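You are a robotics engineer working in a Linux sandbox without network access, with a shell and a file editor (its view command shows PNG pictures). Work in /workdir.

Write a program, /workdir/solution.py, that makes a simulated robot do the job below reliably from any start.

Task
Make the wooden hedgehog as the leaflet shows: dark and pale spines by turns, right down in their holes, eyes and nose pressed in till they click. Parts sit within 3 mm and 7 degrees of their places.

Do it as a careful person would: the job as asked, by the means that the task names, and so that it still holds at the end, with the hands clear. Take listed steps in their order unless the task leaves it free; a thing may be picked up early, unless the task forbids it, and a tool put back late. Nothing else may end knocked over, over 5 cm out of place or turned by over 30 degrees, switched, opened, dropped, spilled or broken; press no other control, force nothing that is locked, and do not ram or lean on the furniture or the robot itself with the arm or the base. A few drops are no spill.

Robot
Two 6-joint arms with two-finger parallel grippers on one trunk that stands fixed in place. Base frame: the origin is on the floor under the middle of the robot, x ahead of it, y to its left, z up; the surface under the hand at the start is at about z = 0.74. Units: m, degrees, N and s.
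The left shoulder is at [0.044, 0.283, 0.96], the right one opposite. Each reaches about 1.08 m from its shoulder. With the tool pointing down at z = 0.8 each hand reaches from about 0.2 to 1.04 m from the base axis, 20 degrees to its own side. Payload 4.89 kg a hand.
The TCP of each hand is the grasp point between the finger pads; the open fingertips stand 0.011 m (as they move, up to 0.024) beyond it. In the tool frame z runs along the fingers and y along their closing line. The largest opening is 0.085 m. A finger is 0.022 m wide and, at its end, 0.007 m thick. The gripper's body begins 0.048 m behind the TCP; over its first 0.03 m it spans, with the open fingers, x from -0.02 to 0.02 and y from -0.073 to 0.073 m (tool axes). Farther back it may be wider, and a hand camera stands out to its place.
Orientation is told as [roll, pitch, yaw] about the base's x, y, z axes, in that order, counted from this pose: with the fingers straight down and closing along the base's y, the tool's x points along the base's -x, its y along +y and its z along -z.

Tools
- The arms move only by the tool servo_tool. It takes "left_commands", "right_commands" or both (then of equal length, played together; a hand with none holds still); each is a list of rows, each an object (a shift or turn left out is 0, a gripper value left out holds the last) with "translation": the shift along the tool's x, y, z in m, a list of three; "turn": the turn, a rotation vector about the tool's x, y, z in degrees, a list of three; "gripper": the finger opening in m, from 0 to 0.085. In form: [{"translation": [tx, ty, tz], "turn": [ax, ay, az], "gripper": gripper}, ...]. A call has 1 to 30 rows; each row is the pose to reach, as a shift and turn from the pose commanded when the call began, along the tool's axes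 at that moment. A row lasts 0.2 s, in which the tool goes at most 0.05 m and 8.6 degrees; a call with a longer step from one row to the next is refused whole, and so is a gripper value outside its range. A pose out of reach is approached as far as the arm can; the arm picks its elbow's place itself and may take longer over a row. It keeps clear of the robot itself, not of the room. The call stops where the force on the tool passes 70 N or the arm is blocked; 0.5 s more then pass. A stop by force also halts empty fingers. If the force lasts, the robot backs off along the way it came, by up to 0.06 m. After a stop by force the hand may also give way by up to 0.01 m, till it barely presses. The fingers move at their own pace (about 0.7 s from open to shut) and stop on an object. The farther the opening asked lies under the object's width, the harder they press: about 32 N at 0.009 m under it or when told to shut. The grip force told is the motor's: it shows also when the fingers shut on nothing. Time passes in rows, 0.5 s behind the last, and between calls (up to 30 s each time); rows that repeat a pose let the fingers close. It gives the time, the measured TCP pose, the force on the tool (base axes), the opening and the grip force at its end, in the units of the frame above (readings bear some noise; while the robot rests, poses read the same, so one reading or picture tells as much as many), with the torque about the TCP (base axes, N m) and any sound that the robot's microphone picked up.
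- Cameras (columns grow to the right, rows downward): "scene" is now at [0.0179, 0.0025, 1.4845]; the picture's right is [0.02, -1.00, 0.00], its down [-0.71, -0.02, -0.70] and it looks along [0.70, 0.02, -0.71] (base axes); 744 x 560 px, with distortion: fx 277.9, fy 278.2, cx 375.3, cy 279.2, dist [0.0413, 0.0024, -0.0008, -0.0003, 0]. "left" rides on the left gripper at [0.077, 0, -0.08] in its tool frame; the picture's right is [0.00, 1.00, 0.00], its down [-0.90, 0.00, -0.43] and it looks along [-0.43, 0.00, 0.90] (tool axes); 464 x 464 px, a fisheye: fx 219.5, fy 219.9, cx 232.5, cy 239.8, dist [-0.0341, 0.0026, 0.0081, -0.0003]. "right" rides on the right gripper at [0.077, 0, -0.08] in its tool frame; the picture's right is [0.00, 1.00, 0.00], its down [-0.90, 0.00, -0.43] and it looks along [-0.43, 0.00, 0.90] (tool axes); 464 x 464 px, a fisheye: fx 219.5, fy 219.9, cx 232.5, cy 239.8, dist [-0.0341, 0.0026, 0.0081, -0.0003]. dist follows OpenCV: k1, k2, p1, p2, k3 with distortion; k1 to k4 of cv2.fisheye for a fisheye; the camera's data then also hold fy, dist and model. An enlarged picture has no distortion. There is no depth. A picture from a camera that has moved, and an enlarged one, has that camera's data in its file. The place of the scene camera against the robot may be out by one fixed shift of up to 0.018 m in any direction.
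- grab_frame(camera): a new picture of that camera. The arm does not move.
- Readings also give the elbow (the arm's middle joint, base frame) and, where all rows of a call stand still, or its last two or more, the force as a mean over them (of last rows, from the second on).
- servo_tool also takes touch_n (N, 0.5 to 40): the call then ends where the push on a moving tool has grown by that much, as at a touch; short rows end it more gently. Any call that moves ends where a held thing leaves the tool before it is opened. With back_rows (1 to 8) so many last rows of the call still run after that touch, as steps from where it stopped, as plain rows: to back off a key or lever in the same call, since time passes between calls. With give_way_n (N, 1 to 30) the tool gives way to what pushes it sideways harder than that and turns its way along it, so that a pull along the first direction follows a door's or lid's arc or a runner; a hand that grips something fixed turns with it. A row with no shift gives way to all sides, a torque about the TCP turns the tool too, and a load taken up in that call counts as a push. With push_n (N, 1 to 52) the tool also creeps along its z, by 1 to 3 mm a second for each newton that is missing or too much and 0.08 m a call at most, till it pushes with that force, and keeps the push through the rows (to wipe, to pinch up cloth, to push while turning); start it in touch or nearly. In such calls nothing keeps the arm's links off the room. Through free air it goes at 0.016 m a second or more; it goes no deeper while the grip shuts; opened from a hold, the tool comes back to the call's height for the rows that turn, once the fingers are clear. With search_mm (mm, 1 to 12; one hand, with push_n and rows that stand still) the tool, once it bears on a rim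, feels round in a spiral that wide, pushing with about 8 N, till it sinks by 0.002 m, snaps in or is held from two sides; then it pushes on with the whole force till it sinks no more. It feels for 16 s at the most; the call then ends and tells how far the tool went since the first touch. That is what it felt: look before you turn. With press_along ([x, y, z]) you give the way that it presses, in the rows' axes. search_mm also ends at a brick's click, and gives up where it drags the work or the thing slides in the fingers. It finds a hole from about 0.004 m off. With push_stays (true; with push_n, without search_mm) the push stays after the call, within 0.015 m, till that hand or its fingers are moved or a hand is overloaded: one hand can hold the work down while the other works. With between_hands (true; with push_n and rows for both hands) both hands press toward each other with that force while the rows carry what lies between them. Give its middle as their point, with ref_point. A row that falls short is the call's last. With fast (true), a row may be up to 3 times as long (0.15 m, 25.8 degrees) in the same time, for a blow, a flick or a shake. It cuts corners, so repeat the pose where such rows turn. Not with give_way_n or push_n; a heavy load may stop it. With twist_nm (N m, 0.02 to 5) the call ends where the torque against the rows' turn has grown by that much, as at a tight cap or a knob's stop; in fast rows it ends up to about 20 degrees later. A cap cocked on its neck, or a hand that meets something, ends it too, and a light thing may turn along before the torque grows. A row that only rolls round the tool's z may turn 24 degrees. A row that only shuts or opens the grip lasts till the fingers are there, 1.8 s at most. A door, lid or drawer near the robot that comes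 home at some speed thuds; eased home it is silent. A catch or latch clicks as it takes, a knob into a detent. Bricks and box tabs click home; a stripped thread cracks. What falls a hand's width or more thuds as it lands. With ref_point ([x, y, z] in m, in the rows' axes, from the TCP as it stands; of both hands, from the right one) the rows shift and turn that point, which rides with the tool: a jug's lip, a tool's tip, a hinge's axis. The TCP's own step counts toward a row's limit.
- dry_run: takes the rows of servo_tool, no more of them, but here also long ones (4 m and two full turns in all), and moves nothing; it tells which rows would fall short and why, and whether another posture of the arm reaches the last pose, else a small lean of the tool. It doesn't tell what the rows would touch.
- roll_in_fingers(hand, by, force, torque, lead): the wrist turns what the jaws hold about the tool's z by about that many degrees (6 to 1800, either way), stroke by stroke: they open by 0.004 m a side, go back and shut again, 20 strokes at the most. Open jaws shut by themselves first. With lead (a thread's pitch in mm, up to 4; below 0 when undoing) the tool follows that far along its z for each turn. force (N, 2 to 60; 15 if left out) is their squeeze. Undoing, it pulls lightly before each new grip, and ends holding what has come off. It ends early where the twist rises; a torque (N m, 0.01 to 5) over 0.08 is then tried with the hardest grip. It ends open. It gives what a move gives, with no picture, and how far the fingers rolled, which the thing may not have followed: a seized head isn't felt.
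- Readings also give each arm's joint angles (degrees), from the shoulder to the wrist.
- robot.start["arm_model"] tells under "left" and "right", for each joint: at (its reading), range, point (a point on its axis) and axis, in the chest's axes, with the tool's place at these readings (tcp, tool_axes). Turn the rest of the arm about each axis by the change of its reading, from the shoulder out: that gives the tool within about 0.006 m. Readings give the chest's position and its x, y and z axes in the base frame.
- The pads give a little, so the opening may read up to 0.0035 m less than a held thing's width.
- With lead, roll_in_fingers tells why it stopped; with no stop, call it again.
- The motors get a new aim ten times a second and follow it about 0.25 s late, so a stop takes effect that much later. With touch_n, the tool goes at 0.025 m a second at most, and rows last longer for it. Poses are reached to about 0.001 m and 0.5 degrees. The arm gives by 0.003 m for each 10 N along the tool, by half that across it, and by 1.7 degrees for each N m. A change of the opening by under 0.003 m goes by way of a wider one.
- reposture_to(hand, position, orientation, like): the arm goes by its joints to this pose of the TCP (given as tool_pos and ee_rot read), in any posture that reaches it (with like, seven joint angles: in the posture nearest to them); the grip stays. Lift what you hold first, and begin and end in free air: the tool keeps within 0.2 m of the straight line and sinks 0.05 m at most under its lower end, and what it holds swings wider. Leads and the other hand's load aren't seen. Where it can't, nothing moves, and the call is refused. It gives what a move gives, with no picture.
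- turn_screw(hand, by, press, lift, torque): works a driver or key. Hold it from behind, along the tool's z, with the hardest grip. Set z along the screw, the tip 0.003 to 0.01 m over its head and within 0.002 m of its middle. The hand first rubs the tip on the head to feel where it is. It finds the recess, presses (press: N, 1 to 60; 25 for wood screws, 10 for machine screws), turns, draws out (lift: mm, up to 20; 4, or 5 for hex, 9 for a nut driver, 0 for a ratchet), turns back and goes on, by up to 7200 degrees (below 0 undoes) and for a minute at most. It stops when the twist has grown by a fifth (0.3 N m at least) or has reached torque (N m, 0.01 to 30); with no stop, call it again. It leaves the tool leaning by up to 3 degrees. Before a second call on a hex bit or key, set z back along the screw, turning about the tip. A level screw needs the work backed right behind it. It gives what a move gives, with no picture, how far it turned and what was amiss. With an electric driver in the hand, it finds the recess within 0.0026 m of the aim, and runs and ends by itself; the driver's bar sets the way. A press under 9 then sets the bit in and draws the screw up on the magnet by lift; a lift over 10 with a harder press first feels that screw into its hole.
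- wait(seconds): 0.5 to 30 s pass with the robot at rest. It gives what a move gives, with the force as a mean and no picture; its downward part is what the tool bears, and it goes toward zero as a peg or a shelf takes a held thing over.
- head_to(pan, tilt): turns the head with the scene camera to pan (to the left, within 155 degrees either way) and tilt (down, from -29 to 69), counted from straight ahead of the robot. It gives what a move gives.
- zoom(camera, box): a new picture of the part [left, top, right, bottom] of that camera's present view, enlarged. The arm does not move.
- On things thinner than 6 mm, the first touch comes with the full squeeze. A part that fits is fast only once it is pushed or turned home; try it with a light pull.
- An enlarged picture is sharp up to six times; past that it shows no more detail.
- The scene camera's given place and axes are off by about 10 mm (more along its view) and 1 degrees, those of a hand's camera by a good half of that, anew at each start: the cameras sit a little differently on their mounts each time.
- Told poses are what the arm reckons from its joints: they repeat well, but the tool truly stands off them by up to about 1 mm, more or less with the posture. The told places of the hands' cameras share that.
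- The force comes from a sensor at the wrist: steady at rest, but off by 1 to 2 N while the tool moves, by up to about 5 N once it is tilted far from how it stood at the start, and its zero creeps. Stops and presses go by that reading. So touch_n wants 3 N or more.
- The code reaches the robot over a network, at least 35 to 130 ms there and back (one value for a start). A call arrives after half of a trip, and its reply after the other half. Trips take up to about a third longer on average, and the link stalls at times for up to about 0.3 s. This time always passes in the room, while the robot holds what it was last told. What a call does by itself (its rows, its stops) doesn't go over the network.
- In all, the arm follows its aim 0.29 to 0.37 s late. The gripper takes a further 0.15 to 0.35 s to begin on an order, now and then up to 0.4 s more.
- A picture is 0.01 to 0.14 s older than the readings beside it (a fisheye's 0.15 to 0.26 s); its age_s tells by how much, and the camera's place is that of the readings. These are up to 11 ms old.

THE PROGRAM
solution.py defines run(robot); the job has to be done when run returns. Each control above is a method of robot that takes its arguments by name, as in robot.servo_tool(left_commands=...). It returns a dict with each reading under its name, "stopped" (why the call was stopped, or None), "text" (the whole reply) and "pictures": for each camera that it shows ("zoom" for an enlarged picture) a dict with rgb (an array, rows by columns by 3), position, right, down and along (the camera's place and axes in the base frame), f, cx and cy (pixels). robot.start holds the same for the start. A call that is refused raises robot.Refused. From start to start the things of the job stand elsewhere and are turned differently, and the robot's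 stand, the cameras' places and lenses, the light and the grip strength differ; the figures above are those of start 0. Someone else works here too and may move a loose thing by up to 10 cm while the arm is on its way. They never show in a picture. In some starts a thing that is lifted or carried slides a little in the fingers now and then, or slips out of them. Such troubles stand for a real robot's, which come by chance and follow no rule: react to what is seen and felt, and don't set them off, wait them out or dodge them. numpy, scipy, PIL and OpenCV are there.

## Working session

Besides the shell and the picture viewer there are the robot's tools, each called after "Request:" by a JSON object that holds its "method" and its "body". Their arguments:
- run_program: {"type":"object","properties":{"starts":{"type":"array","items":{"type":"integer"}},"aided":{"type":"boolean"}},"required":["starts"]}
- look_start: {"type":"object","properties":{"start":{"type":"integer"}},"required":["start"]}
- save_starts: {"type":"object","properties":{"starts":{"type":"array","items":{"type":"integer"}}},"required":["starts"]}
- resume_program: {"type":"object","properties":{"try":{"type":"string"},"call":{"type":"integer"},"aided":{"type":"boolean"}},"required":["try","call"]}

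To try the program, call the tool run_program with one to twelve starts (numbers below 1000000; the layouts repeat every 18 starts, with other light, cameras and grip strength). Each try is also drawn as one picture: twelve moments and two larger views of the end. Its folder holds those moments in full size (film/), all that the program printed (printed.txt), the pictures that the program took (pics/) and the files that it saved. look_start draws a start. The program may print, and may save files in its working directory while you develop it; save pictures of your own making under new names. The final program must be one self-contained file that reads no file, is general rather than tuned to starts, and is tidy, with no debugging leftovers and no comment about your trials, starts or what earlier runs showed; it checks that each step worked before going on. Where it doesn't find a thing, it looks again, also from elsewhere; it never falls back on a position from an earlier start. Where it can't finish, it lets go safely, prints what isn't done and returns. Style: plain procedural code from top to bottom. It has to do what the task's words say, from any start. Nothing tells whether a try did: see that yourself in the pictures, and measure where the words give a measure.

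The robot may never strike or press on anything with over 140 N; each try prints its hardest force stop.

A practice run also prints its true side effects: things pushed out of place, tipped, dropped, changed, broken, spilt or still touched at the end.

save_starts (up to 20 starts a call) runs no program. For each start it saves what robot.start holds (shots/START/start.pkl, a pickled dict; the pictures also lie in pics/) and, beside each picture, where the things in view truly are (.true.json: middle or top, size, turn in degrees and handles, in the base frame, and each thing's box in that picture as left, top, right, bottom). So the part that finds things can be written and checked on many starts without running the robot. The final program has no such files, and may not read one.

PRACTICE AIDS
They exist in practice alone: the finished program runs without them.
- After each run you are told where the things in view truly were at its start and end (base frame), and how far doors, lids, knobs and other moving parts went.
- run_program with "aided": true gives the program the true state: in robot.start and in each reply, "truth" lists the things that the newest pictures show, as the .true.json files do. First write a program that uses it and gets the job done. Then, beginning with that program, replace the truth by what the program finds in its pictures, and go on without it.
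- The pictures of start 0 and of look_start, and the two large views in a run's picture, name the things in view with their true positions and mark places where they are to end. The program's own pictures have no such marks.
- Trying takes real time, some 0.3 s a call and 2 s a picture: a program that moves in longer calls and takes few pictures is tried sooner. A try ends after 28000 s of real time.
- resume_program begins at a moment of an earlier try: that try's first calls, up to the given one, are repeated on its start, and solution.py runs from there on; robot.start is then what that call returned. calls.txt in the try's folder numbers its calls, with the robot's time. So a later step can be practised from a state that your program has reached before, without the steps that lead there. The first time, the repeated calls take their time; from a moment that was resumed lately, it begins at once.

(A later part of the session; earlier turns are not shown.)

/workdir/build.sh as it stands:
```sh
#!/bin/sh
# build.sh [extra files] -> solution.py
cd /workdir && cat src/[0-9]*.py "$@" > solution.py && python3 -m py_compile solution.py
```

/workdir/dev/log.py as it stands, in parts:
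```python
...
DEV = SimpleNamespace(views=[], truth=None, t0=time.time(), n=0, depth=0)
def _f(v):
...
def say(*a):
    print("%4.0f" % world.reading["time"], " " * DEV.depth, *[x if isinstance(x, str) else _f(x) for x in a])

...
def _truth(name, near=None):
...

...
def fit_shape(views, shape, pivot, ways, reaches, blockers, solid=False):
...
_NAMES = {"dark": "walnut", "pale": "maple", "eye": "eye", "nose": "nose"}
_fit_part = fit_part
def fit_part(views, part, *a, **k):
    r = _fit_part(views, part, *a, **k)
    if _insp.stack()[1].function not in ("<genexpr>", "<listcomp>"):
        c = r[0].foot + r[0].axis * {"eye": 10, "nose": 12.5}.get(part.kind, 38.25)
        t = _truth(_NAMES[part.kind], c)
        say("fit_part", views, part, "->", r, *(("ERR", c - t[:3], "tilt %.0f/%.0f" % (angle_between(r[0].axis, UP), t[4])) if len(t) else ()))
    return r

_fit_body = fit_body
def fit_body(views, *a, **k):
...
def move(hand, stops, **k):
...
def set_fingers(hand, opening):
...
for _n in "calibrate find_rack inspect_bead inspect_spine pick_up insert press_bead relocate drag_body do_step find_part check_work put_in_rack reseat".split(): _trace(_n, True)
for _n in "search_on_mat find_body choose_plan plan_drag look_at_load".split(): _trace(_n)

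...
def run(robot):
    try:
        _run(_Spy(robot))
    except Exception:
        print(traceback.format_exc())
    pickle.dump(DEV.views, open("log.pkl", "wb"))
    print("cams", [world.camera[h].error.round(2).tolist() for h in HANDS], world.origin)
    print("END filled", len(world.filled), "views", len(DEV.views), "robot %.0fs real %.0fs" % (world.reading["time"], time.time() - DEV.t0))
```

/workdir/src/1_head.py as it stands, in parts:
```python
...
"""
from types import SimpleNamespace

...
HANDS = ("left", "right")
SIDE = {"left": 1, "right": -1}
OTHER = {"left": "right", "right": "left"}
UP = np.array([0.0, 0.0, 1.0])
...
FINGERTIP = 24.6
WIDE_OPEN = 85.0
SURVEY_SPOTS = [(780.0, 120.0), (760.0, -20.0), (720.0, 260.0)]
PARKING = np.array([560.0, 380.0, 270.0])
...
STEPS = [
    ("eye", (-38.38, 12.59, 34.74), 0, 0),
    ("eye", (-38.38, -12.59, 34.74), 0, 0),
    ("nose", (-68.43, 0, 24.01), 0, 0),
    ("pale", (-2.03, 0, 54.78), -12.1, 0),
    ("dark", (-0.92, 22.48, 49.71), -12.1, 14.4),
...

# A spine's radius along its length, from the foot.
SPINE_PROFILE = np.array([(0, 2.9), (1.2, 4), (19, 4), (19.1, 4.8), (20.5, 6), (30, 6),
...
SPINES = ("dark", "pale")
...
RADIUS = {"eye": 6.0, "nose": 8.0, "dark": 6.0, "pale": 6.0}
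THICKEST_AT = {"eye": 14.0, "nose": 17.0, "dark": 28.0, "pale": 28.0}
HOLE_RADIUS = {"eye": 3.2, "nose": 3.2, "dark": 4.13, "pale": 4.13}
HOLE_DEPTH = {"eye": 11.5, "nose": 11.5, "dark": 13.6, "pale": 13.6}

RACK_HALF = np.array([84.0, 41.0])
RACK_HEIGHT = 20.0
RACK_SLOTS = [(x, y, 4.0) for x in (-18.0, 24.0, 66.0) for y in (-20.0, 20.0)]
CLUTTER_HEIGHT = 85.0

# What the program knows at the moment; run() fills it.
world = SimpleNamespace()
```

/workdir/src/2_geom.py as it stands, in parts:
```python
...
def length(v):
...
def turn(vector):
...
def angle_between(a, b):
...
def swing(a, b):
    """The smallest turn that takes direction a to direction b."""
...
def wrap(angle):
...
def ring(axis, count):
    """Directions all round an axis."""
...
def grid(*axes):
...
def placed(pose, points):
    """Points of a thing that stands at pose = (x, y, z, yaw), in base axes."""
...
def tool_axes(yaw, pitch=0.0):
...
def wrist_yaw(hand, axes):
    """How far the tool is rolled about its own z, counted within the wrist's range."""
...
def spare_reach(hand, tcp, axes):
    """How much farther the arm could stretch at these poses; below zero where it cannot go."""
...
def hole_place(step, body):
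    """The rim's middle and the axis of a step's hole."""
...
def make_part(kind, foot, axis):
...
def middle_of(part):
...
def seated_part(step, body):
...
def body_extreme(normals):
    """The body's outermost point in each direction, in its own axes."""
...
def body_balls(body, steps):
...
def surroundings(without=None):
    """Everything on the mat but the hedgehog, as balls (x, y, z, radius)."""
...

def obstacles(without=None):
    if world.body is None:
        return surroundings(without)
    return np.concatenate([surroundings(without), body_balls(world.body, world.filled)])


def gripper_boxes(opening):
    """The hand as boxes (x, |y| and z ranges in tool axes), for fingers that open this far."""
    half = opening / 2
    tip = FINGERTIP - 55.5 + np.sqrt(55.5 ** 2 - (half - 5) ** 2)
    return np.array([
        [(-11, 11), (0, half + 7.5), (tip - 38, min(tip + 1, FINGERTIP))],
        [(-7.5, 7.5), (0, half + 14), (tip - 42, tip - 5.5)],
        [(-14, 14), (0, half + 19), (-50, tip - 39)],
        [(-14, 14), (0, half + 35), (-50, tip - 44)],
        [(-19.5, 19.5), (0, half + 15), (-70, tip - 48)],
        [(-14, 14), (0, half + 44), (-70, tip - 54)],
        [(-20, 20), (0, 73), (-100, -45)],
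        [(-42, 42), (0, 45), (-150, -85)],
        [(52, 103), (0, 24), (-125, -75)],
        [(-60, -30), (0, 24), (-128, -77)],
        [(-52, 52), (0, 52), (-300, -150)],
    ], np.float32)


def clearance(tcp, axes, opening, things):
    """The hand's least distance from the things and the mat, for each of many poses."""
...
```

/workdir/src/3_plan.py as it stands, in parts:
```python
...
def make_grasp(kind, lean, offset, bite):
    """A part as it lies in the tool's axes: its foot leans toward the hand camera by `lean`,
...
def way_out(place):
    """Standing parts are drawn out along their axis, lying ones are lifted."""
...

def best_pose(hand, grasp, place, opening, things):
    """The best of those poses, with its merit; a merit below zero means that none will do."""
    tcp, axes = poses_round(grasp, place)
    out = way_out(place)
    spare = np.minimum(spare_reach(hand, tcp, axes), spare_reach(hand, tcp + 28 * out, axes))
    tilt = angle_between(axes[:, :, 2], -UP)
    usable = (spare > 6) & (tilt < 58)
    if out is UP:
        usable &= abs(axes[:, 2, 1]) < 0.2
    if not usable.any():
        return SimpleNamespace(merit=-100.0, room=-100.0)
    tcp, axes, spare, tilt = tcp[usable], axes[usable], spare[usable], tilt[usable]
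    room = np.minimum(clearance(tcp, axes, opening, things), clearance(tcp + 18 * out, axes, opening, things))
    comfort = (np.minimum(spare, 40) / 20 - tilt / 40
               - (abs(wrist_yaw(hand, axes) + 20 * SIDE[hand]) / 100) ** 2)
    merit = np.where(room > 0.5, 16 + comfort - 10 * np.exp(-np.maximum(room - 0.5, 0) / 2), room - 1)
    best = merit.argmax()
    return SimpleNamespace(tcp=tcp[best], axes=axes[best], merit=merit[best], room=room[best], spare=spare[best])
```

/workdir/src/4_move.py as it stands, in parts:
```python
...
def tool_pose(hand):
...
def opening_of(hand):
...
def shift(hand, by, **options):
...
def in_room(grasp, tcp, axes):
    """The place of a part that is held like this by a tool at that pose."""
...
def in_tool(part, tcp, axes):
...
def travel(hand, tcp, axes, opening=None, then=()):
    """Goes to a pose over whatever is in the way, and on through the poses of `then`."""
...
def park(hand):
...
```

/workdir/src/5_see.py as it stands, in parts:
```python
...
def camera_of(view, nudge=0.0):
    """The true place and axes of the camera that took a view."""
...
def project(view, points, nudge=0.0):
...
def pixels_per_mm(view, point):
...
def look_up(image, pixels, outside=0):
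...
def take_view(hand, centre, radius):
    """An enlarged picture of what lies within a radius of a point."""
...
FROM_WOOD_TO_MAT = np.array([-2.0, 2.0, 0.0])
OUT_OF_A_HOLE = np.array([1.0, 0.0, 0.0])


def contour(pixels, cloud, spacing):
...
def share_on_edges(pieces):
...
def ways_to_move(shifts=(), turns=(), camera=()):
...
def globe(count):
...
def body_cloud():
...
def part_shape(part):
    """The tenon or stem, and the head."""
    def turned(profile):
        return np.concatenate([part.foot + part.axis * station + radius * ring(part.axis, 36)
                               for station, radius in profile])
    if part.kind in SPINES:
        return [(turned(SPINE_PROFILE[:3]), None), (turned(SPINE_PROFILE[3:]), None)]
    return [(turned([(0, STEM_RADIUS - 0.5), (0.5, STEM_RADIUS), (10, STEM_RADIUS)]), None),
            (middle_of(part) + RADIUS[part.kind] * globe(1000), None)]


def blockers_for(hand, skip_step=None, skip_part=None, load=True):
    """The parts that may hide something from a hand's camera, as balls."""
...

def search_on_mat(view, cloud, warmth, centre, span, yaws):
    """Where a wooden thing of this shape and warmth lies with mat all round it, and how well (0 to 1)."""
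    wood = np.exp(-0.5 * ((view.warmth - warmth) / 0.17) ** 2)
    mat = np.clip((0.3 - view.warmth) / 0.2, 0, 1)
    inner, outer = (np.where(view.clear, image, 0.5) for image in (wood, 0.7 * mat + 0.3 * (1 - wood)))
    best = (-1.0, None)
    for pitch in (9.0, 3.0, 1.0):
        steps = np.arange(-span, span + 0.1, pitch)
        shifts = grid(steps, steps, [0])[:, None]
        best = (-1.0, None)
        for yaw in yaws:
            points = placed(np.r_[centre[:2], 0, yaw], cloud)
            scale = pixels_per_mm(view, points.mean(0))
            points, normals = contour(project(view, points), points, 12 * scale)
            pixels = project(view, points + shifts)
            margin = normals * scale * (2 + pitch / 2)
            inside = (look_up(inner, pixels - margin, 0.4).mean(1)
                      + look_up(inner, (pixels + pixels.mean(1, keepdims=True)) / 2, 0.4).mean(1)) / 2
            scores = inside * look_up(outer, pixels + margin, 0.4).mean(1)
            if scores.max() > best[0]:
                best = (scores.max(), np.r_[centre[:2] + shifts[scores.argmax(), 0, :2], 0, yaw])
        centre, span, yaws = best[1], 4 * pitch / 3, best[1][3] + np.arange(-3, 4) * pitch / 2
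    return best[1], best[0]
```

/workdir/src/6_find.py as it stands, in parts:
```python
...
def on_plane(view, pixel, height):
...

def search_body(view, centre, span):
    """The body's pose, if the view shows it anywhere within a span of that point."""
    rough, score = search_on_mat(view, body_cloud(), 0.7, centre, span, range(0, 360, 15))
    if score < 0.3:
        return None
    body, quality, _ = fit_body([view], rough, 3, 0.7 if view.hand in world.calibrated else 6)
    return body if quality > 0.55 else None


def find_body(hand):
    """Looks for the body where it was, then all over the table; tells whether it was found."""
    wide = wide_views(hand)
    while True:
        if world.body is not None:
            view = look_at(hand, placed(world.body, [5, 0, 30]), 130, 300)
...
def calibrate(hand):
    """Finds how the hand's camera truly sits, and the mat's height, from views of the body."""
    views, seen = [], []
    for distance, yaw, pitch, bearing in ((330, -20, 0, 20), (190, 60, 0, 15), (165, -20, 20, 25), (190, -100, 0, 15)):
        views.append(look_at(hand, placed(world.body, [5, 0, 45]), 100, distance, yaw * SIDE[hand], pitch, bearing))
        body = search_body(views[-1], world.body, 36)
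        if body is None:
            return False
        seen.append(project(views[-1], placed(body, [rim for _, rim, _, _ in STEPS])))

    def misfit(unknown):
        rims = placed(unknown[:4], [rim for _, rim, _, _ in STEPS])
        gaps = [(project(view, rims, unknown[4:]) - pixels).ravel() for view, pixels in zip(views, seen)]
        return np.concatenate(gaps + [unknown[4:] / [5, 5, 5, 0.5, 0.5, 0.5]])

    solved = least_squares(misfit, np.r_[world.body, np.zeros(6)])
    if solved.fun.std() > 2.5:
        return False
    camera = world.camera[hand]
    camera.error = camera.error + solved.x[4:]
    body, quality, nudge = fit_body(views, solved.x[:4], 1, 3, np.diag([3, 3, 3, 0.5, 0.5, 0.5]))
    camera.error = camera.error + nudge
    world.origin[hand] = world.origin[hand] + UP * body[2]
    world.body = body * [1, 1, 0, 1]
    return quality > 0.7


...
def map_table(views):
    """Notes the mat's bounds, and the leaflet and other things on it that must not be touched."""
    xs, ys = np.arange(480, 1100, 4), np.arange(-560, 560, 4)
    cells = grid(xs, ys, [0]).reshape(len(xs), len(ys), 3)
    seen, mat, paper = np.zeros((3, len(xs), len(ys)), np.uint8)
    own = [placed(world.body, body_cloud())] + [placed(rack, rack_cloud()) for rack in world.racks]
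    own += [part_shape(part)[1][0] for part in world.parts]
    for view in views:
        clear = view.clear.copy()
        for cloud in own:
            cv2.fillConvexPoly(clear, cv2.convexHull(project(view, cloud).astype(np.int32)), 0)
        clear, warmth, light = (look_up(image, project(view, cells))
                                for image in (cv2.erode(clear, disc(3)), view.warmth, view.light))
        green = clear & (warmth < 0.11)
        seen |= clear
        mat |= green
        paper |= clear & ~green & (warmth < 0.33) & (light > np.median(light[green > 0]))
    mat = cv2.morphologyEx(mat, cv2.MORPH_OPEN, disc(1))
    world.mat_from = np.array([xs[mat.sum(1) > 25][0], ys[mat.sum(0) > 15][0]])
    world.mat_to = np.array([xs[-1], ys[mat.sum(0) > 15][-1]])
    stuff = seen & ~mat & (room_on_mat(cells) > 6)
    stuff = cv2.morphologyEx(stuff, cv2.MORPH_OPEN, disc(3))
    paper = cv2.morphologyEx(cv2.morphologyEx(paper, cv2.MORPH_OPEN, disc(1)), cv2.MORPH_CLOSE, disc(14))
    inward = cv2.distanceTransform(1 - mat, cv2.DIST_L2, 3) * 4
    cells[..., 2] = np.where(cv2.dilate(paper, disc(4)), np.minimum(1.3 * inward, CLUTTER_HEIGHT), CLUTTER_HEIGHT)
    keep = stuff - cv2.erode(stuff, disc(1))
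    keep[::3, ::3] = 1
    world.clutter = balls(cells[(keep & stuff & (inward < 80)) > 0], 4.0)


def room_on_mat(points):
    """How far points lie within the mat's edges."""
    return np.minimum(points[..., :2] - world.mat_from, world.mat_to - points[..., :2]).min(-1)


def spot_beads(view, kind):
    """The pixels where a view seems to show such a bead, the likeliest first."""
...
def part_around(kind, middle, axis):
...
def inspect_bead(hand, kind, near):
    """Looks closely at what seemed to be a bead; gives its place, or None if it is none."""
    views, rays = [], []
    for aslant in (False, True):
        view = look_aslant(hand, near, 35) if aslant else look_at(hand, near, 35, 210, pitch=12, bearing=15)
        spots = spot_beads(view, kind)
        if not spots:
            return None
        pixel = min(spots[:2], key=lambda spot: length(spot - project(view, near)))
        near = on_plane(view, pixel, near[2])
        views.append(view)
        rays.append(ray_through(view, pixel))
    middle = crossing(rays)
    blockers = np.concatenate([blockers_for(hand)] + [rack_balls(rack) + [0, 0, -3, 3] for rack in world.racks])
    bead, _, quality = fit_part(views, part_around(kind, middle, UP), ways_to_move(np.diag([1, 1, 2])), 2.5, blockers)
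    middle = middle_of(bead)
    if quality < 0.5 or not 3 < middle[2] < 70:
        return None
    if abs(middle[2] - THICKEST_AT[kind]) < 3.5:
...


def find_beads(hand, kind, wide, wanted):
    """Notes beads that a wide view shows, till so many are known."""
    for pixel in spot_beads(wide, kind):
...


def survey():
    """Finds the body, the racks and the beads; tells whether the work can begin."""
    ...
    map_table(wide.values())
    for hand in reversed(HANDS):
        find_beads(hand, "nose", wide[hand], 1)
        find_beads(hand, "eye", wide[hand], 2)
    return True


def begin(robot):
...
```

View /tmp/m.png

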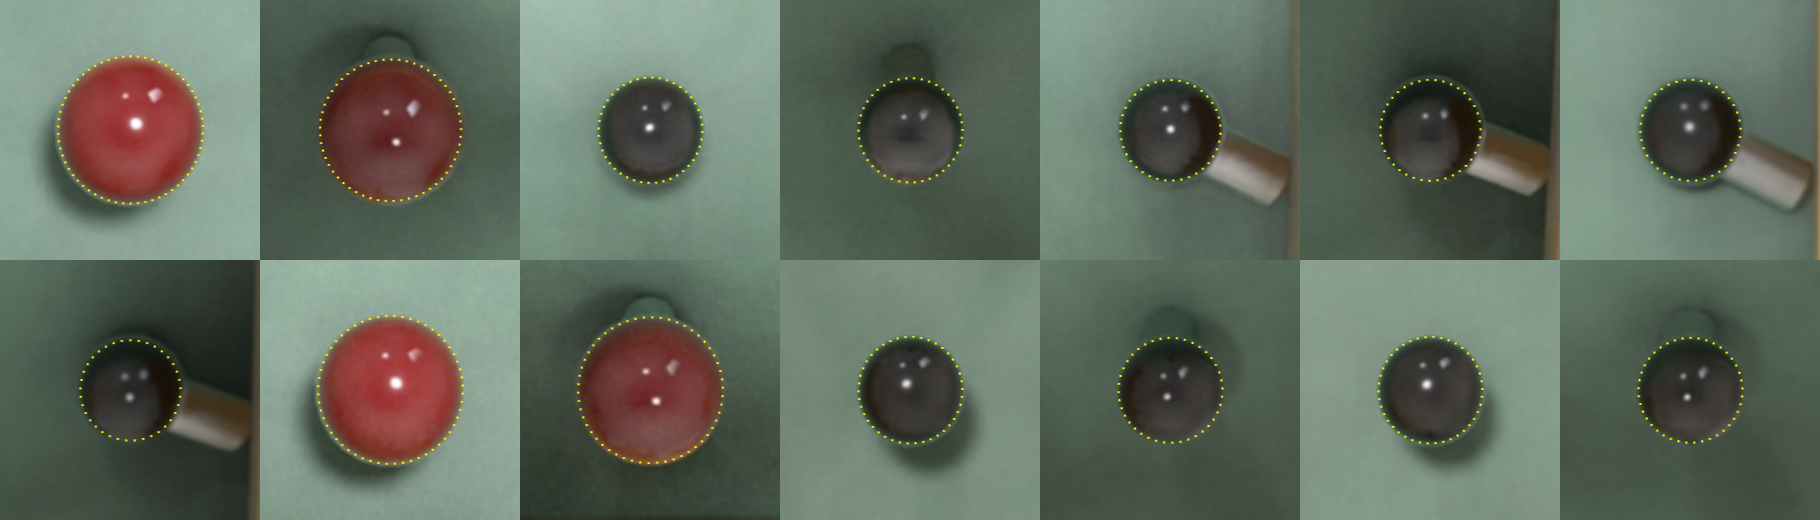

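```bash
cd /workdir && cat > dev/ed.py <<'E'
import glob
def sub(old,new,count=1):
    hits=[f for f in glob.glob('/workdir/src/*.py')+['/workdir/dev/log.py'] if old in open(f).read()]
    assert len(hits)==1 and (count==0 or open(hits[0]).read().count(old)==count),(hits,old[:80])
    s=open(hits[0]).read(); open(hits[0],'w').write(s.replace(old,new))
def func(name,new):
    import re
    hits=[f for f in glob.glob('/workdir/src/*.py') if '\ndef %s('%name in '\n'+open(f).read()]
    assert len(hits)==1,(hits,name)
    s='\n'+open(hits[0]).read(); a=s.index('\ndef %s('%name)+1; b=s.find('\n\n\n',a); b=len(s) if b<0 else b+3
    open(hits[0],'w').write((s[:a]+(new.strip('\n')+'\n\n\n' if new.strip() else '')+s[b:])[1:])
E
python3 - <<'E'
exec(open('/workdir/dev/ed.py').read())
sub("RACK_HALF = np.array([84.0, 41.0])","RACK_HALF = np.array([85.0, 42.0])")
sub("(-18.0, 24.0, 66.0)","(-18.5, 23.5, 65.5)")
sub('''THICKEST_AT =''','''DARK_RADIUS = {"eye": 5.5, "nose": 7.7}  # a glass bead's very rim mirrors what is behind it
THICKEST_AT =''')
sub('''# A spine's radius''','''NOSE_STEP = 2

# A spine's radius''')
sub("OUT_OF_A_HOLE = np.array([1.0, 0.0, 0.0])\n","OUT_OF_A_HOLE = np.array([1.0, 0.0, 0.0])\nOFF_A_BEAD = np.array([0.0, 1.0, 0.0])\n")
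sub("(middle_of(part) + RADIUS[part.kind] * globe(1000), None)]","(middle_of(part) + DARK_RADIUS[part.kind] * globe(1000), OFF_A_BEAD)]")
func("search_body",'''
def search_body(view, centre, span):
    """The body's pose, if the view shows it anywhere within a span of that point."""
    rough, score = search_on_mat(view, body_cloud(), 0.7, centre, span, range(0, 360, 15))
    if score < 0.25:
        return None
    known = view.hand in world.calibrated
    sight = camera_of(view)[0] - placed(rough, [10, 0, 20])
    for height in (0,) if known else (0, -14, 14, -28, 28):
        body, quality, _ = fit_body([view], rough + np.r_[sight * height / sight[2], 0], 3, 0.7 if known else 6)
        if quality > 0.7:
            return body
    return None
''')
sub("((330, -20, 0, 20), (190, 60, 0, 15), (165, -20, 20, 25), (190, -100, 0, 15)):","CALIBRATION_VIEWS:")
sub("SURVEY_SPOTS =","CALIBRATION_VIEWS = [(330, -20, 0, 20), (200, 70, 28, 22), (170, -20, -20, 12), (180, -110, 28, 26)]\nSURVEY_SPOTS =")
sub("body = search_body(views[-1], world.body, 36)","body = search_body(views[-1], world.body, 54)")
sub("unknown[4:] / [5, 5, 5, 0.5, 0.5, 0.5]","unknown[4:] / [10, 10, 10, 1, 1, 1]")
sub('''    bead, _, quality = fit_part(views, part_around(kind, middle, UP), ways_to_move(np.diag([1, 1, 2])), 2.5, blockers)
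    middle = middle_of(bead)
    if quality < 0.5 or not 3 < middle[2] < 70:
''','''    bead, quality = fit_ball(views, part_around(kind, middle, UP), np.diag([1.5, 1.5, 3]), blockers)
    middle = middle_of(bead)
    if quality < 0.65 or not 2 < middle[2] < 70:
''')
sub('''def search_on_mat(''','''def fit_ball(views, bead, shifts, blockers):
    """A bead's place near a guess, told by its ball alone, and how well that fits (0 to 1)."""
    reaches = (2 * length(shifts).max(), 1.5, 0.8)
    motion, pieces = fit_shape(views, part_shape(bead)[1:], bead.foot, ways_to_move(shifts), reaches, blockers)
    return make_part(bead.kind, bead.foot + motion[:3], bead.axis), share_on_edges(pieces)


def search_on_mat(''')
func("find_beads",'''
def nearer_hand(point):
    return "left" if point[1] > 0 else "right"


def worth_a_look(wide, pixel):
    """Whether one of the kit's loose parts, not yet known, could be at that pixel."""
    near = on_plane(wide, pixel, 10)
    known = world.parts + [seated_part(step, world.body) for step in world.filled]
    if any(length(project(wide, middle_of(part)) - pixel) < 8 * pixels_per_mm(wide, near) for part in known):
        return False
    kit = np.array([pose[:2] for pose in world.racks + [world.body]])
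    return room_on_mat(near) > -15 and length(kit - near[:2]).min() < 280 and not look_up(world.foreign, map_cell(near))


def find_beads(kind, wide, wanted):
    """Notes beads that a wide view shows, till so many are known."""
    for pixel in spot_beads(wide, kind)[:6]:
        known = [part for part in world.parts if part.kind == kind]
        if len(known) < wanted and worth_a_look(wide, pixel):
            near = on_plane(wide, pixel, 10)
            bead = inspect_bead(nearer_hand(near), kind, near)
            known += [seated_part(step, world.body) for step in world.filled]
            if bead and all(length(middle_of(bead) - middle_of(part)) > 8 for part in known):
                world.parts.append(bead)
''')
sub('''    for hand in reversed(HANDS):
        find_beads(hand, "nose", wide[hand], 1)
        find_beads(hand, "eye", wide[hand], 2)
''','''    for kind, count, hands in (("nose", 1, HANDS[::-1]), ("eye", 2, HANDS)):
        for hand in hands:
            find_beads(kind, wide[hand], count)
''')
sub("    xs, ys = np.arange(480, 1100, 4), np.arange(-560, 560, 4)\n","    xs, ys = MAP_XS, MAP_YS\n")
sub("CLUTTER_HEIGHT = 85.0\n","CLUTTER_HEIGHT = 85.0\nMAP_PITCH = 4\nMAP_XS, MAP_YS = np.arange(480, 1100, MAP_PITCH), np.arange(-560, 560, MAP_PITCH)\n")
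sub("cv2.DIST_L2, 3) * 4","cv2.DIST_L2, 3) * MAP_PITCH")
sub('''(inward < 80)) > 0], 4.0)
''','''(inward < 80)) > 0], 4.0)
    world.foreign = stuff


def map_cell(points):
    return (points[..., 1::-1] - [MAP_YS[0], MAP_XS[0]]) / MAP_PITCH
''')
func("obstacles",'''
def obstacles(without=None, without_step=None):
    if world.body is None:
        return surroundings(without)
    steps = [step for step in world.filled if step != without_step]
    return np.concatenate([surroundings(without), body_balls(world.body, steps)])
''')
sub("def best_pose(hand, grasp, place, opening, things):","def best_pose(hand, grasp, place, opening, things):")
sub("spare_reach(hand, tcp + 28 * out, axes))","spare_reach(hand, tcp + CLEAR_RISE[place.kind] * out, axes))")
sub('''
RACK_HALF =''','''CLEAR_RISE = {"eye": 35.0, "nose": 35.0, "dark": 82.0, "pale": 82.0}
BEAD_ENTRY = 4.5

RACK_HALF =''')
sub('''    print("%4.0f" % world.reading["time"], " " * DEV.depth, *[x if isinstance(x, str) else _f(x) for x in a])''','''    with open("log.txt", "a") as f:
        print("%4.0f" % world.reading["time"], " " * DEV.depth, *[x if isinstance(x, str) else _f(x) for x in a], file=f)''')
sub('''_fit_part = fit_part
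def fit_part(views, part, *a, **k):
    r = _fit_part(views, part, *a, **k)
    if _insp.stack()[1].function not in ("<genexpr>", "<listcomp>"):
        c = r[0].foot + r[0].axis * {"eye": 10, "nose": 12.5}.get(part.kind, 38.25)
        t = _truth(_NAMES[part.kind], c)
        say("fit_part", views, part, "->", r, *(("ERR", c - t[:3], "tilt %.0f/%.0f" % (angle_between(r[0].axis, UP), t[4])) if len(t) else ()))
    return r
''','''def _fit_logged(fn):
    def w(views, part, *a, **k):
        r = fn(views, part, *a, **k)
        if _insp.stack()[1].function not in ("<genexpr>", "<listcomp>"):
            c = r[0].foot + r[0].axis * {"eye": 10, "nose": 12.5}.get(part.kind, 38.25)
            t = _truth(_NAMES[part.kind], c)
            say(fn.__name__, views, r, "by", r[0].foot - part.foot, *(("ERR", c - t[:3], "tilt %.0f/%.0f" % (angle_between(r[0].axis, UP), t[4])) if len(t) else ()))
        return r
    return w
fit_part, fit_ball = _fit_logged(fit_part), _fit_logged(fit_ball)
''')
sub('''"search_on_mat find_body''','''"find_body''')
sub('''    print("cams", [world.camera[h].error.round(2).tolist() for h in HANDS], world.origin)''','''    say("cams", *[world.camera[h].error for h in HANDS], *world.origin.values())''')
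E
cat >> src/3_plan.py <<'E'
def is_lying(part):
    return part.axis[2] < 0.7


def pick_opening(kind):
    return 2 * RADIUS[kind] + 10


def release_opening(kind):
    return 2 * RADIUS[kind] + 4.5


def entry_place(step):
    """Where a part is let go: a spine right down in its hole, a bead with its stem begun."""
    part = seated_part(step, world.body)
    if part.kind not in SPINES:
        part.foot += UP * (HOLE_DEPTH[part.kind] - BEAD_ENTRY)
    return part


def grasps_for(part):
    """Ways to hold a part so that it can be stood up, each with what speaks against it."""
    if is_lying(part):
        leans = (35, 42, 50, 58) if part.kind in SPINES else (22, 28, 34, 40)
        return [(make_grasp(part.kind, lean, -7.5, 3.5), 0.0) for lean in leans]
    bites = (2.5, 0) if part.kind in SPINES else (4.5, 3)
    return [(make_grasp(part.kind, lean, offset, bite), abs(lean - 5) / 20 + abs(offset) / 10 - bite / 5)
            for lean in (0, 10, 20, 30) for offset in (-5, 0, 5) for bite in bites]


def choose_plan(parts, target):
    """The best part, hand, grasp and picking pose for bringing one of the parts to a place."""
    best = None
    for part in parts:
        things = obstacles(part)
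        for hand in HANDS:
            for grasp, drawback in grasps_for(part):
                put = best_pose(hand, grasp, target, release_opening(part.kind), things)
                if put.merit > 0:
                    pick = best_pose(hand, grasp, part, pick_opening(part.kind), things)
                    merit = put.merit + pick.merit - drawback
                    if pick.merit > 0 and (best is None or merit > best.merit):
                        best = SimpleNamespace(part=part, hand=hand, grasp=grasp, axes=pick.axes, merit=merit)
    return best


E
cat > src/7_hand.py <<'E'
# ---------------------------------------------------------------- handling parts

def force_on(hand):
    return np.array(world.reading[hand + "_ft_force"])


def forget(part):
    world.parts = [other for other in world.parts if other is not part]


def still_holds(hand):
    """Whether the fingers still have their part; notes the loss if not."""
    if world.held[hand] and opening_of(hand) < 4.5:
        world.held[hand] = None
    return world.held[hand] is not None


def second_look(hand, part):
    """A part's place as seen from just above it, or None if it is not there."""
    view = take_view(hand, middle_of(part) + part.axis * (10 if part.kind in SPINES else 0), 45 if part.kind in SPINES else 20)
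    blockers = blockers_for(hand, skip_part=part)
    if part.kind not in SPINES:
        found, quality = fit_ball([view], part, np.eye(3)[:2] * 1.5, blockers)
    elif is_lying(part):
        found, _, quality = fit_part([view], part, ways_to_move(np.eye(3)[:2] * 1.5, [UP * 2]), 4, blockers)
    else:
        ways = ways_to_move(np.eye(3)[:2] * 0.8, np.eye(3)[:2] * 2.5)
        found, _, quality = fit_part([view], part, ways, 5, blockers, pivot=part.foot + 8 * part.axis)
    return found if quality > 0.45 else None


def pick_up(plan):
    """Takes up the plan's part; tells whether the hand holds it."""
    hand, part, kind = plan.hand, plan.part, plan.part.kind
    out = way_out(part)
    reach = plan.axes @ middle_of(plan.grasp)
    hover = 62 if kind in SPINES and not is_lying(part) else 30
    if travel(hand, middle_of(part) - reach + out * hover, plan.axes, opening=pick_opening(kind)):
        return False
    found = second_look(hand, part)
    forget(part)
    if found is None:
        return False
    tcp = middle_of(found) - reach
    if move(hand, [(tcp + out * (hover - 6), plan.axes), (tcp, plan.axes)], step=5, touch=6):
        shift(hand, out * hover)
        world.parts.append(found)
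        return False
    set_fingers(hand, 0)
    if abs(opening_of(hand) - 2 * RADIUS[kind]) > 2:
        set_fingers(hand, pick_opening(kind))
        shift(hand, out * hover)
        return False
    held = in_tool(found, *tool_pose(hand))
    axis = held.axis * [1, 0, 1] if kind in SPINES else held.axis
    world.held[hand] = part_around(kind, middle_of(held) * [1, 0, 1], axis)
    tcp, axes = tool_pose(hand)
    move(hand, [(tcp + out * rise, axes) for rise in (3, 9, 18, 30, CLEAR_RISE[kind] + 8)], step=25)
    return still_holds(hand)


def look_at_load(hand):
    """Measures how the part lies in the fingers now; tells whether it could be made out."""
    tcp, axes = tool_pose(hand)
    part = in_room(world.held[hand], tcp, axes)
    x, y, z = axes.T
    nothing = np.zeros((0, 4))
    if part.kind in SPINES:
        view = take_view(hand, part.foot + part.axis * 44, 40)
        ways = ways_to_move([x * 1.0, y * 0.5, part.axis * 2.5], [np.cross(y, part.axis) * 1.5, y * 2.5])
    else:
        view = take_view(hand, middle_of(part), 18)
        ways = ways_to_move([x * 0.7, y * 0.5, z * 0.7], [np.cross(y, part.axis) * 3, y * 4])
    found, tenon, head = fit_part([view], part, ways, 4, nothing)
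    if max(tenon, head) > 0.4:
        world.held[hand] = in_tool(found, tcp, axes)
    return max(tenon, head) > 0.4


def track_body(hand, centre, radius):
    """Renews the body's pose from where the hand is; tells whether it still lies as it did."""
    view = take_view(hand, centre, radius)
    body, quality, _ = fit_body([view], world.body * [1, 1, 0, 1], 2, 0.5)
    if quality > 0.6:
        world.body = body
    return quality > 0.6


def lined_up(hand, foot, axis):
    """The tool pose, nearest to the present one, that gives the held part this foot and axis."""
    axes = tool_pose(hand)[1]
    axes = swing(axes @ world.held[hand].axis, axis) @ axes
    return foot - axes @ world.held[hand].foot, axes


def lower_into(hand, rim, axis, depth, to_bottom):
    """Lowers the held part into a hole, feeling its way; tells whether it got that deep."""
    free = force_on(hand)

    def sink(*depths):
        move(hand, [lined_up(hand, rim - axis * d, axis) for d in depths], step=4, touch=14)
        sunk = (rim - in_room(world.held[hand], *tool_pose(hand)).foot) @ axis
        return sunk, (force_on(hand) - free) @ axis

    sunk, push = sink(-12, -3, -1.5, 0, 1.5, 3, 4.5)
    if push > 4:
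        return False
    if not to_bottom:
        return True
    for beyond in (2.5, 4.5, 6.5):
        sunk, push = sink(depth + beyond - 3, depth + beyond)
        if push > 4:
            return sunk > depth - 2.5
    return False


def let_go(hand, out):
    kind = world.held[hand].kind
    set_fingers(hand, release_opening(kind))
    world.held[hand] = None
    tcp, axes = tool_pose(hand)
    move(hand, [(tcp + out * rise, axes) for rise in (4, 12, 0.8 * CLEAR_RISE[kind])], step=20)


def insert(hand, step):
    """Puts the held part into a step's hole and lets go; tells whether it did."""
    kind = STEPS[step][0]
    misses = 0
    for _ in range(7):
        entry = entry_place(step)
        pose = best_pose(hand, world.held[hand], entry, release_opening(kind), obstacles())
        if pose.merit < 0:
            return False
        travel(hand, pose.tcp + entry.axis * CLEAR_RISE[kind], pose.axes)
        if not still_holds(hand):
            return False
        if not track_body(hand, placed(world.body, [0, 0, 30]), 95):
            if not find_body(hand) or not still_holds(hand):
                return False
            continue
        rim, axis = hole_place(step, world.body)
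        move(hand, [lined_up(hand, rim + axis * 19, axis)], step=20)
        if not still_holds(hand):
            return False
        if look_at_load(hand) and track_body(hand, rim, 60):
            rim, axis = hole_place(step, world.body)
            aside = np.cross(tool_pose(hand)[1][:, 1], axis) * (0, 0, 1.3, -1.3, 2.5, -2.5, 0)[misses]
            if lower_into(hand, rim + aside, axis, HOLE_DEPTH[kind], kind in SPINES):
                let_go(hand, axis)
                return True
            misses += 1
        shift(hand, axis * ((pose.tcp - tool_pose(hand)[0]) @ axis + CLEAR_RISE[kind]), step=15)
        if not still_holds(hand):
            return False
    return False


def standing_out(views, step):
    """How far a step's part stands out of its seat and how far it leans; None if it is not in its hole."""
    seat = seated_part(step, world.body)
    blockers = blockers_for(views[0].hand, skip_step=step)
    across = ring(seat.axis, 4)[:2]
    if seat.kind in SPINES:
        ways = ways_to_move([*across * 0.3, seat.axis * 3], across * 2.5)
        found, _, quality = fit_part(views, seat, ways, 5, blockers, pivot=seat.foot + 8 * seat.axis)
    else:
        found, quality = fit_ball(views, seat, np.array([*across * 0.2, seat.axis * 2.5]), blockers)
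    if quality < 0.4:
        return None
    return (found.foot - seat.foot) @ seat.axis, angle_between(found.axis, seat.axis)


def is_in_hole(hand, step):
    """Looks from where the hand is whether a step's part stands in its hole."""
    view = take_view(hand, middle_of(seated_part(step, world.body)), 55)
    body, quality, _ = fit_body([view], world.body, 1.5, 0.3)
    if quality > 0.6:
        world.body = body
    return standing_out([view], step) is not None


def press_bead(step, hands):
    """Presses a bead down with the shut fingertips; tells whether it clicked."""
    seat = seated_part(step, world.body)
    things = obstacles(without_step=step)
    choices = [(best_pose(hand, make_grasp(seat.kind, lean, offset, -RADIUS[seat.kind]), seat, 0, things), hand,
                abs(lean) / 5 + abs(offset) / 5 + 3 * hands.index(hand))
               for hand in hands for lean in (0, 10, 20) for offset in (-4, 0, 4)]
    pose, hand, _ = max(choices, key=lambda choice: choice[0].merit - choice[2])
    if pose.merit < 0:
        return False
    clicks = world.clicks
    travel(hand, pose.tcp + UP * 22, pose.axes)
    track_body(hand, middle_of(seat), 70)
    tcp = pose.tcp + seated_part(step, world.body).foot - seat.foot
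    set_fingers(hand, 0)
    for beyond in (3, 7):
        move(hand, [(tcp + UP * 8, pose.axes)] + [(tcp + UP * rise, pose.axes) for rise in np.arange(6, -beyond - 0.1, -1.0)],
             step=5, touch=25)
        if world.clicks > clicks:
            break
    shift(hand, UP * 30, step=15)
    return world.clicks > clicks


E
cat > src/8_body.py <<'E'
# ---------------------------------------------------------------- bringing the body within reach
# The body is too wide and smooth for the fingers, so it is led by its nose. It then moves like a
# barrow: along its own length, or round the place where its weight rests.

RESTING_POINT = np.array([30.0, 0.0, 0.0])
STROKES = {"left": (0, 10), "right": (0, -10), "ahead": (-12, 0), "back": (12, 0)}


def reach_for_holes(body):
    """The least reach that the arms have to spare at the spine holes that are still empty."""
    spare = 100.0
    for step, (kind, *_) in enumerate(STEPS):
        if kind in SPINES and step not in world.filled:
            rim, axis = hole_place(step, body)
            stock = [part.foot for part in world.parts if part.kind == kind] or [rim]
            hand = nearer_hand(stock[0])
            axes = swing(UP, axis) @ tool_axes(-20 * SIDE[hand])
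            spare = min(spare, spare_reach(hand, rim + axis * (40 + CLEAR_RISE[kind]), axes))
    return spare


def after_stroke(body, stroke):
    along, about = STROKES[stroke]
    rest = placed(body, RESTING_POINT + [along, 0, 0])
    return np.r_[rest - turn(UP * (body[3] + about)) @ RESTING_POINT, body[3] + about]


def nose_grips():
    """Tool poses that hold the nose from both sides, in the body's axes, each with its room."""
    origin = np.zeros(4)
    nose = middle_of(seated_part(NOSE_STEP, origin))
    choices = grid((0, 180), (-20, -10, 0, 10, 20), (-10, 0, 10), (-7, 7))
    axes = np.array([turn([roll, pitch, 0]) @ tool_axes(yaw) for yaw, pitch, roll, _ in choices])
    tcp = nose - np.array([a @ [offset, 0, FINGERTIP - 2.5] for a, offset in zip(axes, choices[:, 3])])
    room = clearance(tcp, axes, pick_opening("nose"), body_balls(origin, set(world.filled) - {NOSE_STEP}))
    good = room > min(0.5, room.max() - 0.5)
    return tcp[good], axes[good], room[good]


def grips_at(body, grips):
    return placed(body, grips[0]), turn(UP * body[3]) @ grips[1]


def plan_drag(grips):
    """The cheapest strokes that bring the body to where its holes are easiest to reach."""
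    blocked = np.zeros((len(MAP_XS), len(MAP_YS)), np.uint8)
    for ball in surroundings():
        cv2.circle(blocked, tuple(int(v) for v in np.rint(map_cell(ball))), 1, 1, -1)
    cells = grid(MAP_XS, MAP_YS).reshape(*blocked.shape, 2)
    room = np.minimum(cv2.distanceTransform(1 - blocked, cv2.DIST_L2, 5) * MAP_PITCH, room_on_mat(cells) + 15)
    outline = body_extreme(ring(UP, 24))
    outline = np.concatenate([outline, (outline + np.roll(outline, 1, axis=0)) / 2])

    def room_at(body):
        return min(look_up(room, map_cell(placed(body, outline))).min(), 10)

    queue, visited, best = [(0.0, [], world.body)], set(), (-np.inf, [])
    while queue and len(visited) < 6000:
        cost, strokes, body = heapq.heappop(queue)
        key = (*np.rint(np.r_[placed(body, RESTING_POINT)[:2] / 12, wrap(body[3] - world.body[3]) / 10]), *strokes[-1:])
        if key in visited:
            continue
        visited.add(key)
        spare = reach_for_holes(body)
        if spare > 15:
            return strokes
        best = max(best, (spare - cost / 2, strokes))
        for stroke in STROKES:
            following = after_stroke(body, stroke)
            if (room_at(following) >= room_at(body) - 0.5
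                    and max(spare_reach(hand, *grips_at(following, grips)).max() for hand in HANDS) > 25):
                heapq.heappush(queue, (cost + (1 if strokes[-1:] == [stroke] else 7), strokes + [stroke], following))
    return best[1]


def drag_body(strokes, grips):
    """Leads the body through the first of these strokes, as many as one grip allows."""
    count = next((index for index, stroke in enumerate(strokes) if stroke != strokes[0]), len(strokes))
    bodies = [world.body]
    for stroke in strokes[:min(count, 4 if strokes[0] == "back" else 10)]:
        bodies.append(after_stroke(bodies[-1], stroke))
    tcp, axes = map(np.array, zip(*(grips_at(body, grips) for body in bodies)))
    room = np.array([clearance(*pose, pick_opening("nose"), surroundings()) for pose in zip(tcp, axes)])
    choices = []
    for hand in HANDS:
        spare = spare_reach(hand, tcp + 25 * UP, axes)
        lasting = np.cumprod((spare > 8) & (room > 2), axis=0).sum(0)
        merit = (10 * lasting + np.minimum(spare.min(0), 40) / 20 + np.minimum(grips[2], 2)
                 - angle_between(grips[1][:, :, 2], -UP) / 15 - abs(wrist_yaw(hand, axes)).max(0) / 100)
        choices.append((merit.max(), hand, merit.argmax(), lasting[merit.argmax()]))
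    _, hand, grip, lasting = max(choices)
    if lasting < 2:
        return False
    travel(hand, tcp[0, grip] + 28 * UP, axes[0, grip], opening=pick_opening("nose"))
    if not track_body(hand, placed(world.body, [-30, 0, 30]), 70):
        return True
    place, aim = (poses[grip] for poses in grips_at(world.body, grips))
    if not move(hand, [(place + 20 * UP, aim), (place, aim)], step=4, touch=6):
        set_fingers(hand, 0)
        if abs(opening_of(hand) - 2 * RADIUS["nose"]) < 2.5:
            move(hand, list(zip(tcp[1:lasting, grip] + place - tcp[0, grip], axes[1:lasting, grip])), step=5, touch=12)
        set_fingers(hand, pick_opening("nose"))
    shift(hand, 30 * UP, step=15)
    return True


def bring_within_reach():
    """Slides and turns the body till the arms reach all its holes, looking again after each stroke."""
    grips = nose_grips()
    for _ in range(12):
        strokes = plan_drag(grips) if reach_for_holes(world.body) < -15 else []
        if not strokes or not drag_body(strokes, grips):
            return
        if not find_body(min(HANDS, key=lambda hand: length(tool_pose(hand)[0] - world.body[:3]))):
            return


E
cat > src/9_run.py <<'E'
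# ---------------------------------------------------------------- the job

def do_step(step):
    kind = STEPS[step][0]
    for _ in range(2):
        parts = [part for part in world.parts if part.kind == kind]
        plan = choose_plan(parts[:2], entry_place(step))
        if plan and pick_up(plan) and insert(plan.hand, step):
            world.filled.append(step)
            is_in_hole(plan.hand, step)
            return kind in SPINES or press_bead(step, [plan.hand, OTHER[plan.hand]])
        if any(world.held.values()):
            return False
    return False


def run(robot):
    begin(robot)
    if not survey():
        return
    for step in range(len(STEPS)):
        if step == 3:
            bring_within_reach()
        if not do_step(step):
            break
    for hand in HANDS:
        park(hand)
    find_body("left")
E
sed -i 's/^from types import SimpleNamespace/import heapq\nfrom types import SimpleNamespace/' src/1_head.py
cat > /tmp/t3.py <<'E'
exec(open('dev/off.py').read())
w=[view('010_start10',6),view('010_start10',13)]; v=view('010_start10',35); map_table(w)
t=time.time()
for st,k in ((0,'eye'),(1,'eye'),(2,'nose'),(3,'pale')):
    for p in [p for p in world.parts if p.kind==k][:2]:
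        pl=choose_plan([p],entry_place(st)); print(st,p.foot,pl and (pl.hand,middle_of(pl.grasp),pl.grasp.axis,pl.merit),round(time.time()-t,1))
world.filled=[0,1,2]
g=nose_grips(); print(len(g[0]),g[2], reach_for_holes(world.body)); t=time.time()
print(plan_drag(g),time.time()-t)
im=np.zeros((620,1120,3),np.uint8)
for b in obstacles(): cv2.circle(im,(int(b[1]+560),int(b[0]-480)),2,(255-int(b[2]*2),100,int(b[2]*2)),-1)
cv2.imwrite('/tmp/m.png',im)
E
python3 /tmp/t3.py; ./build.sh dev/log.py
```

```text
0 [630.87 182.59   0.  ] ('left', array([ 0. ,  0. , 21.6]), array([-0.5 , -0.  , -0.87]), np.float64(27.979197544117913)) 0.5
0 [704.89 131.54   1.37] None 0.6
1 [630.87 182.59   0.  ] ('left', array([ 0. ,  0. , 21.6]), array([-0.5 , -0.  , -0.87]), np.float64(29.16486114002113)) 1.1
1 [704.89 131.54   1.37] None 1.2
2 [ 624.66 -148.37    0.  ] ('left', array([-5. ,  0. , 21.6]), array([-0.17, -0.  , -0.98]), np.float64(32.95096530035293)) 1.9
3 [ 741.71 -215.33    4.  ] ('right', array([ 0. ,  0. , 22.1]), array([-0., -0., -1.]), np.float64(35.562945127394)) 2.6
3 [ 741.61 -175.33    4.  ] ('right', array([ 0. ,  0. , 22.1]), array([-0., -0., -1.]), np.float64(35.15910172737108)) 3.3
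60 [-0.5 -0.5 -0.5 -0.5 -0.5 -0.5 -0.5 -0.5 -0.5 -0.5 -0.5 -0.5 -0.5 -0.5 -0.5 -0.5 -0.5 -0.5 -0.5 -0.5 -0.5 -0.5 -0.5 -0.5 -0.5 -0.5 -0.5 -0.5 -0.5 -0.5 -0.5 -0.5 -0.5 -0.5 -0.5 -0.5 -0.5 -0.5 -0.5
 -0.5 -0.5 -0.5 -0.5 -0.5 -0.5 -0.5 -0.5 -0.5 -0.5 -0.5 -0.5 -0.5 -0.5 -0.5 -0.5 -0.5 -0.5 -0.5 -0.5 -0.5] -62.93618045761286
['right', 'right', 'right', 'right', 'right', 'right', 'right', 'right', 'right', 'right', 'right', 'back', 'back', 'back', 'back'] 3.9505228996276855
```

View /tmp/m.png

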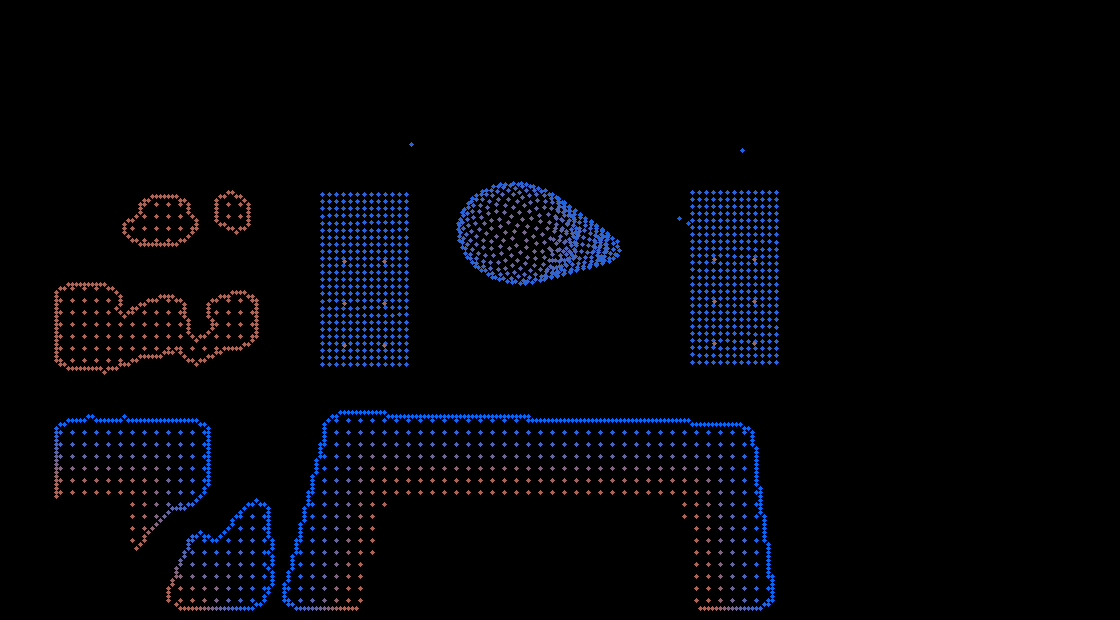

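```bash
cd /workdir && python3 - <<'E'
exec(open('/workdir/dev/ed.py').read())
sub("[(-11, 11), (0, half + 7.5)","[(-11, 11), (half - 5, half + 7.5)")
sub("[(-7.5, 7.5), (0, half + 14)","[(-7.5, 7.5), (half - 5, half + 14)")
sub('''    bites = (2.5, 0) if part.kind in SPINES else (4.5, 3)
''','''    offsets, bites = ((-5, 0, 5), (2.5, 0)) if part.kind in SPINES else ((-7, 0, 7), (4.5, 3))
''')
sub("for offset in (-5, 0, 5) for bite","for offset in offsets for bite")
sub("HOLE_DEPTH = {\"eye\": 11.5, \"nose\": 11.5","HOLE_DEPTH = {\"eye\": 11.5, \"nose\": 11.5")
E
python3 /tmp/t3.py | cut -c1-150; ./build.sh dev/log.py
```

```text
0 [630.87 182.59   0.  ] ('right', array([ 7. ,  0. , 21.6]), array([-0., -0., -1.]), np.float64(28.695773758617392)) 0.5
0 [704.89 131.54   1.37] None 0.6
1 [630.87 182.59   0.  ] ('left', array([-7. ,  0. , 21.6]), array([-0.17, -0.  , -0.98]), np.float64(29.393672515935208)) 1.1
1 [704.89 131.54   1.37] None 1.1
2 [ 624.66 -148.37    0.  ] ('right', array([ 7. ,  0. , 21.6]), array([-0., -0., -1.]), np.float64(33.98452805813066)) 1.8
3 [ 741.71 -215.33    4.  ] ('right', array([ 0. ,  0. , 22.1]), array([-0., -0., -1.]), np.float64(35.562945127394)) 2.3
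3 [ 741.61 -175.33    4.  ] ('right', array([ 0. ,  0. , 22.1]), array([-0., -0., -1.]), np.float64(35.15910172737108)) 2.9
8 [1.02 1.01 0.9  0.66 1.01 1.02 0.9  0.66] -62.93618045761286
['right', 'right', 'right', 'right', 'right', 'right', 'right', 'right', 'right', 'right', 'right', 'back', 'back', 'back', 'back'] 3.268144130706787
```

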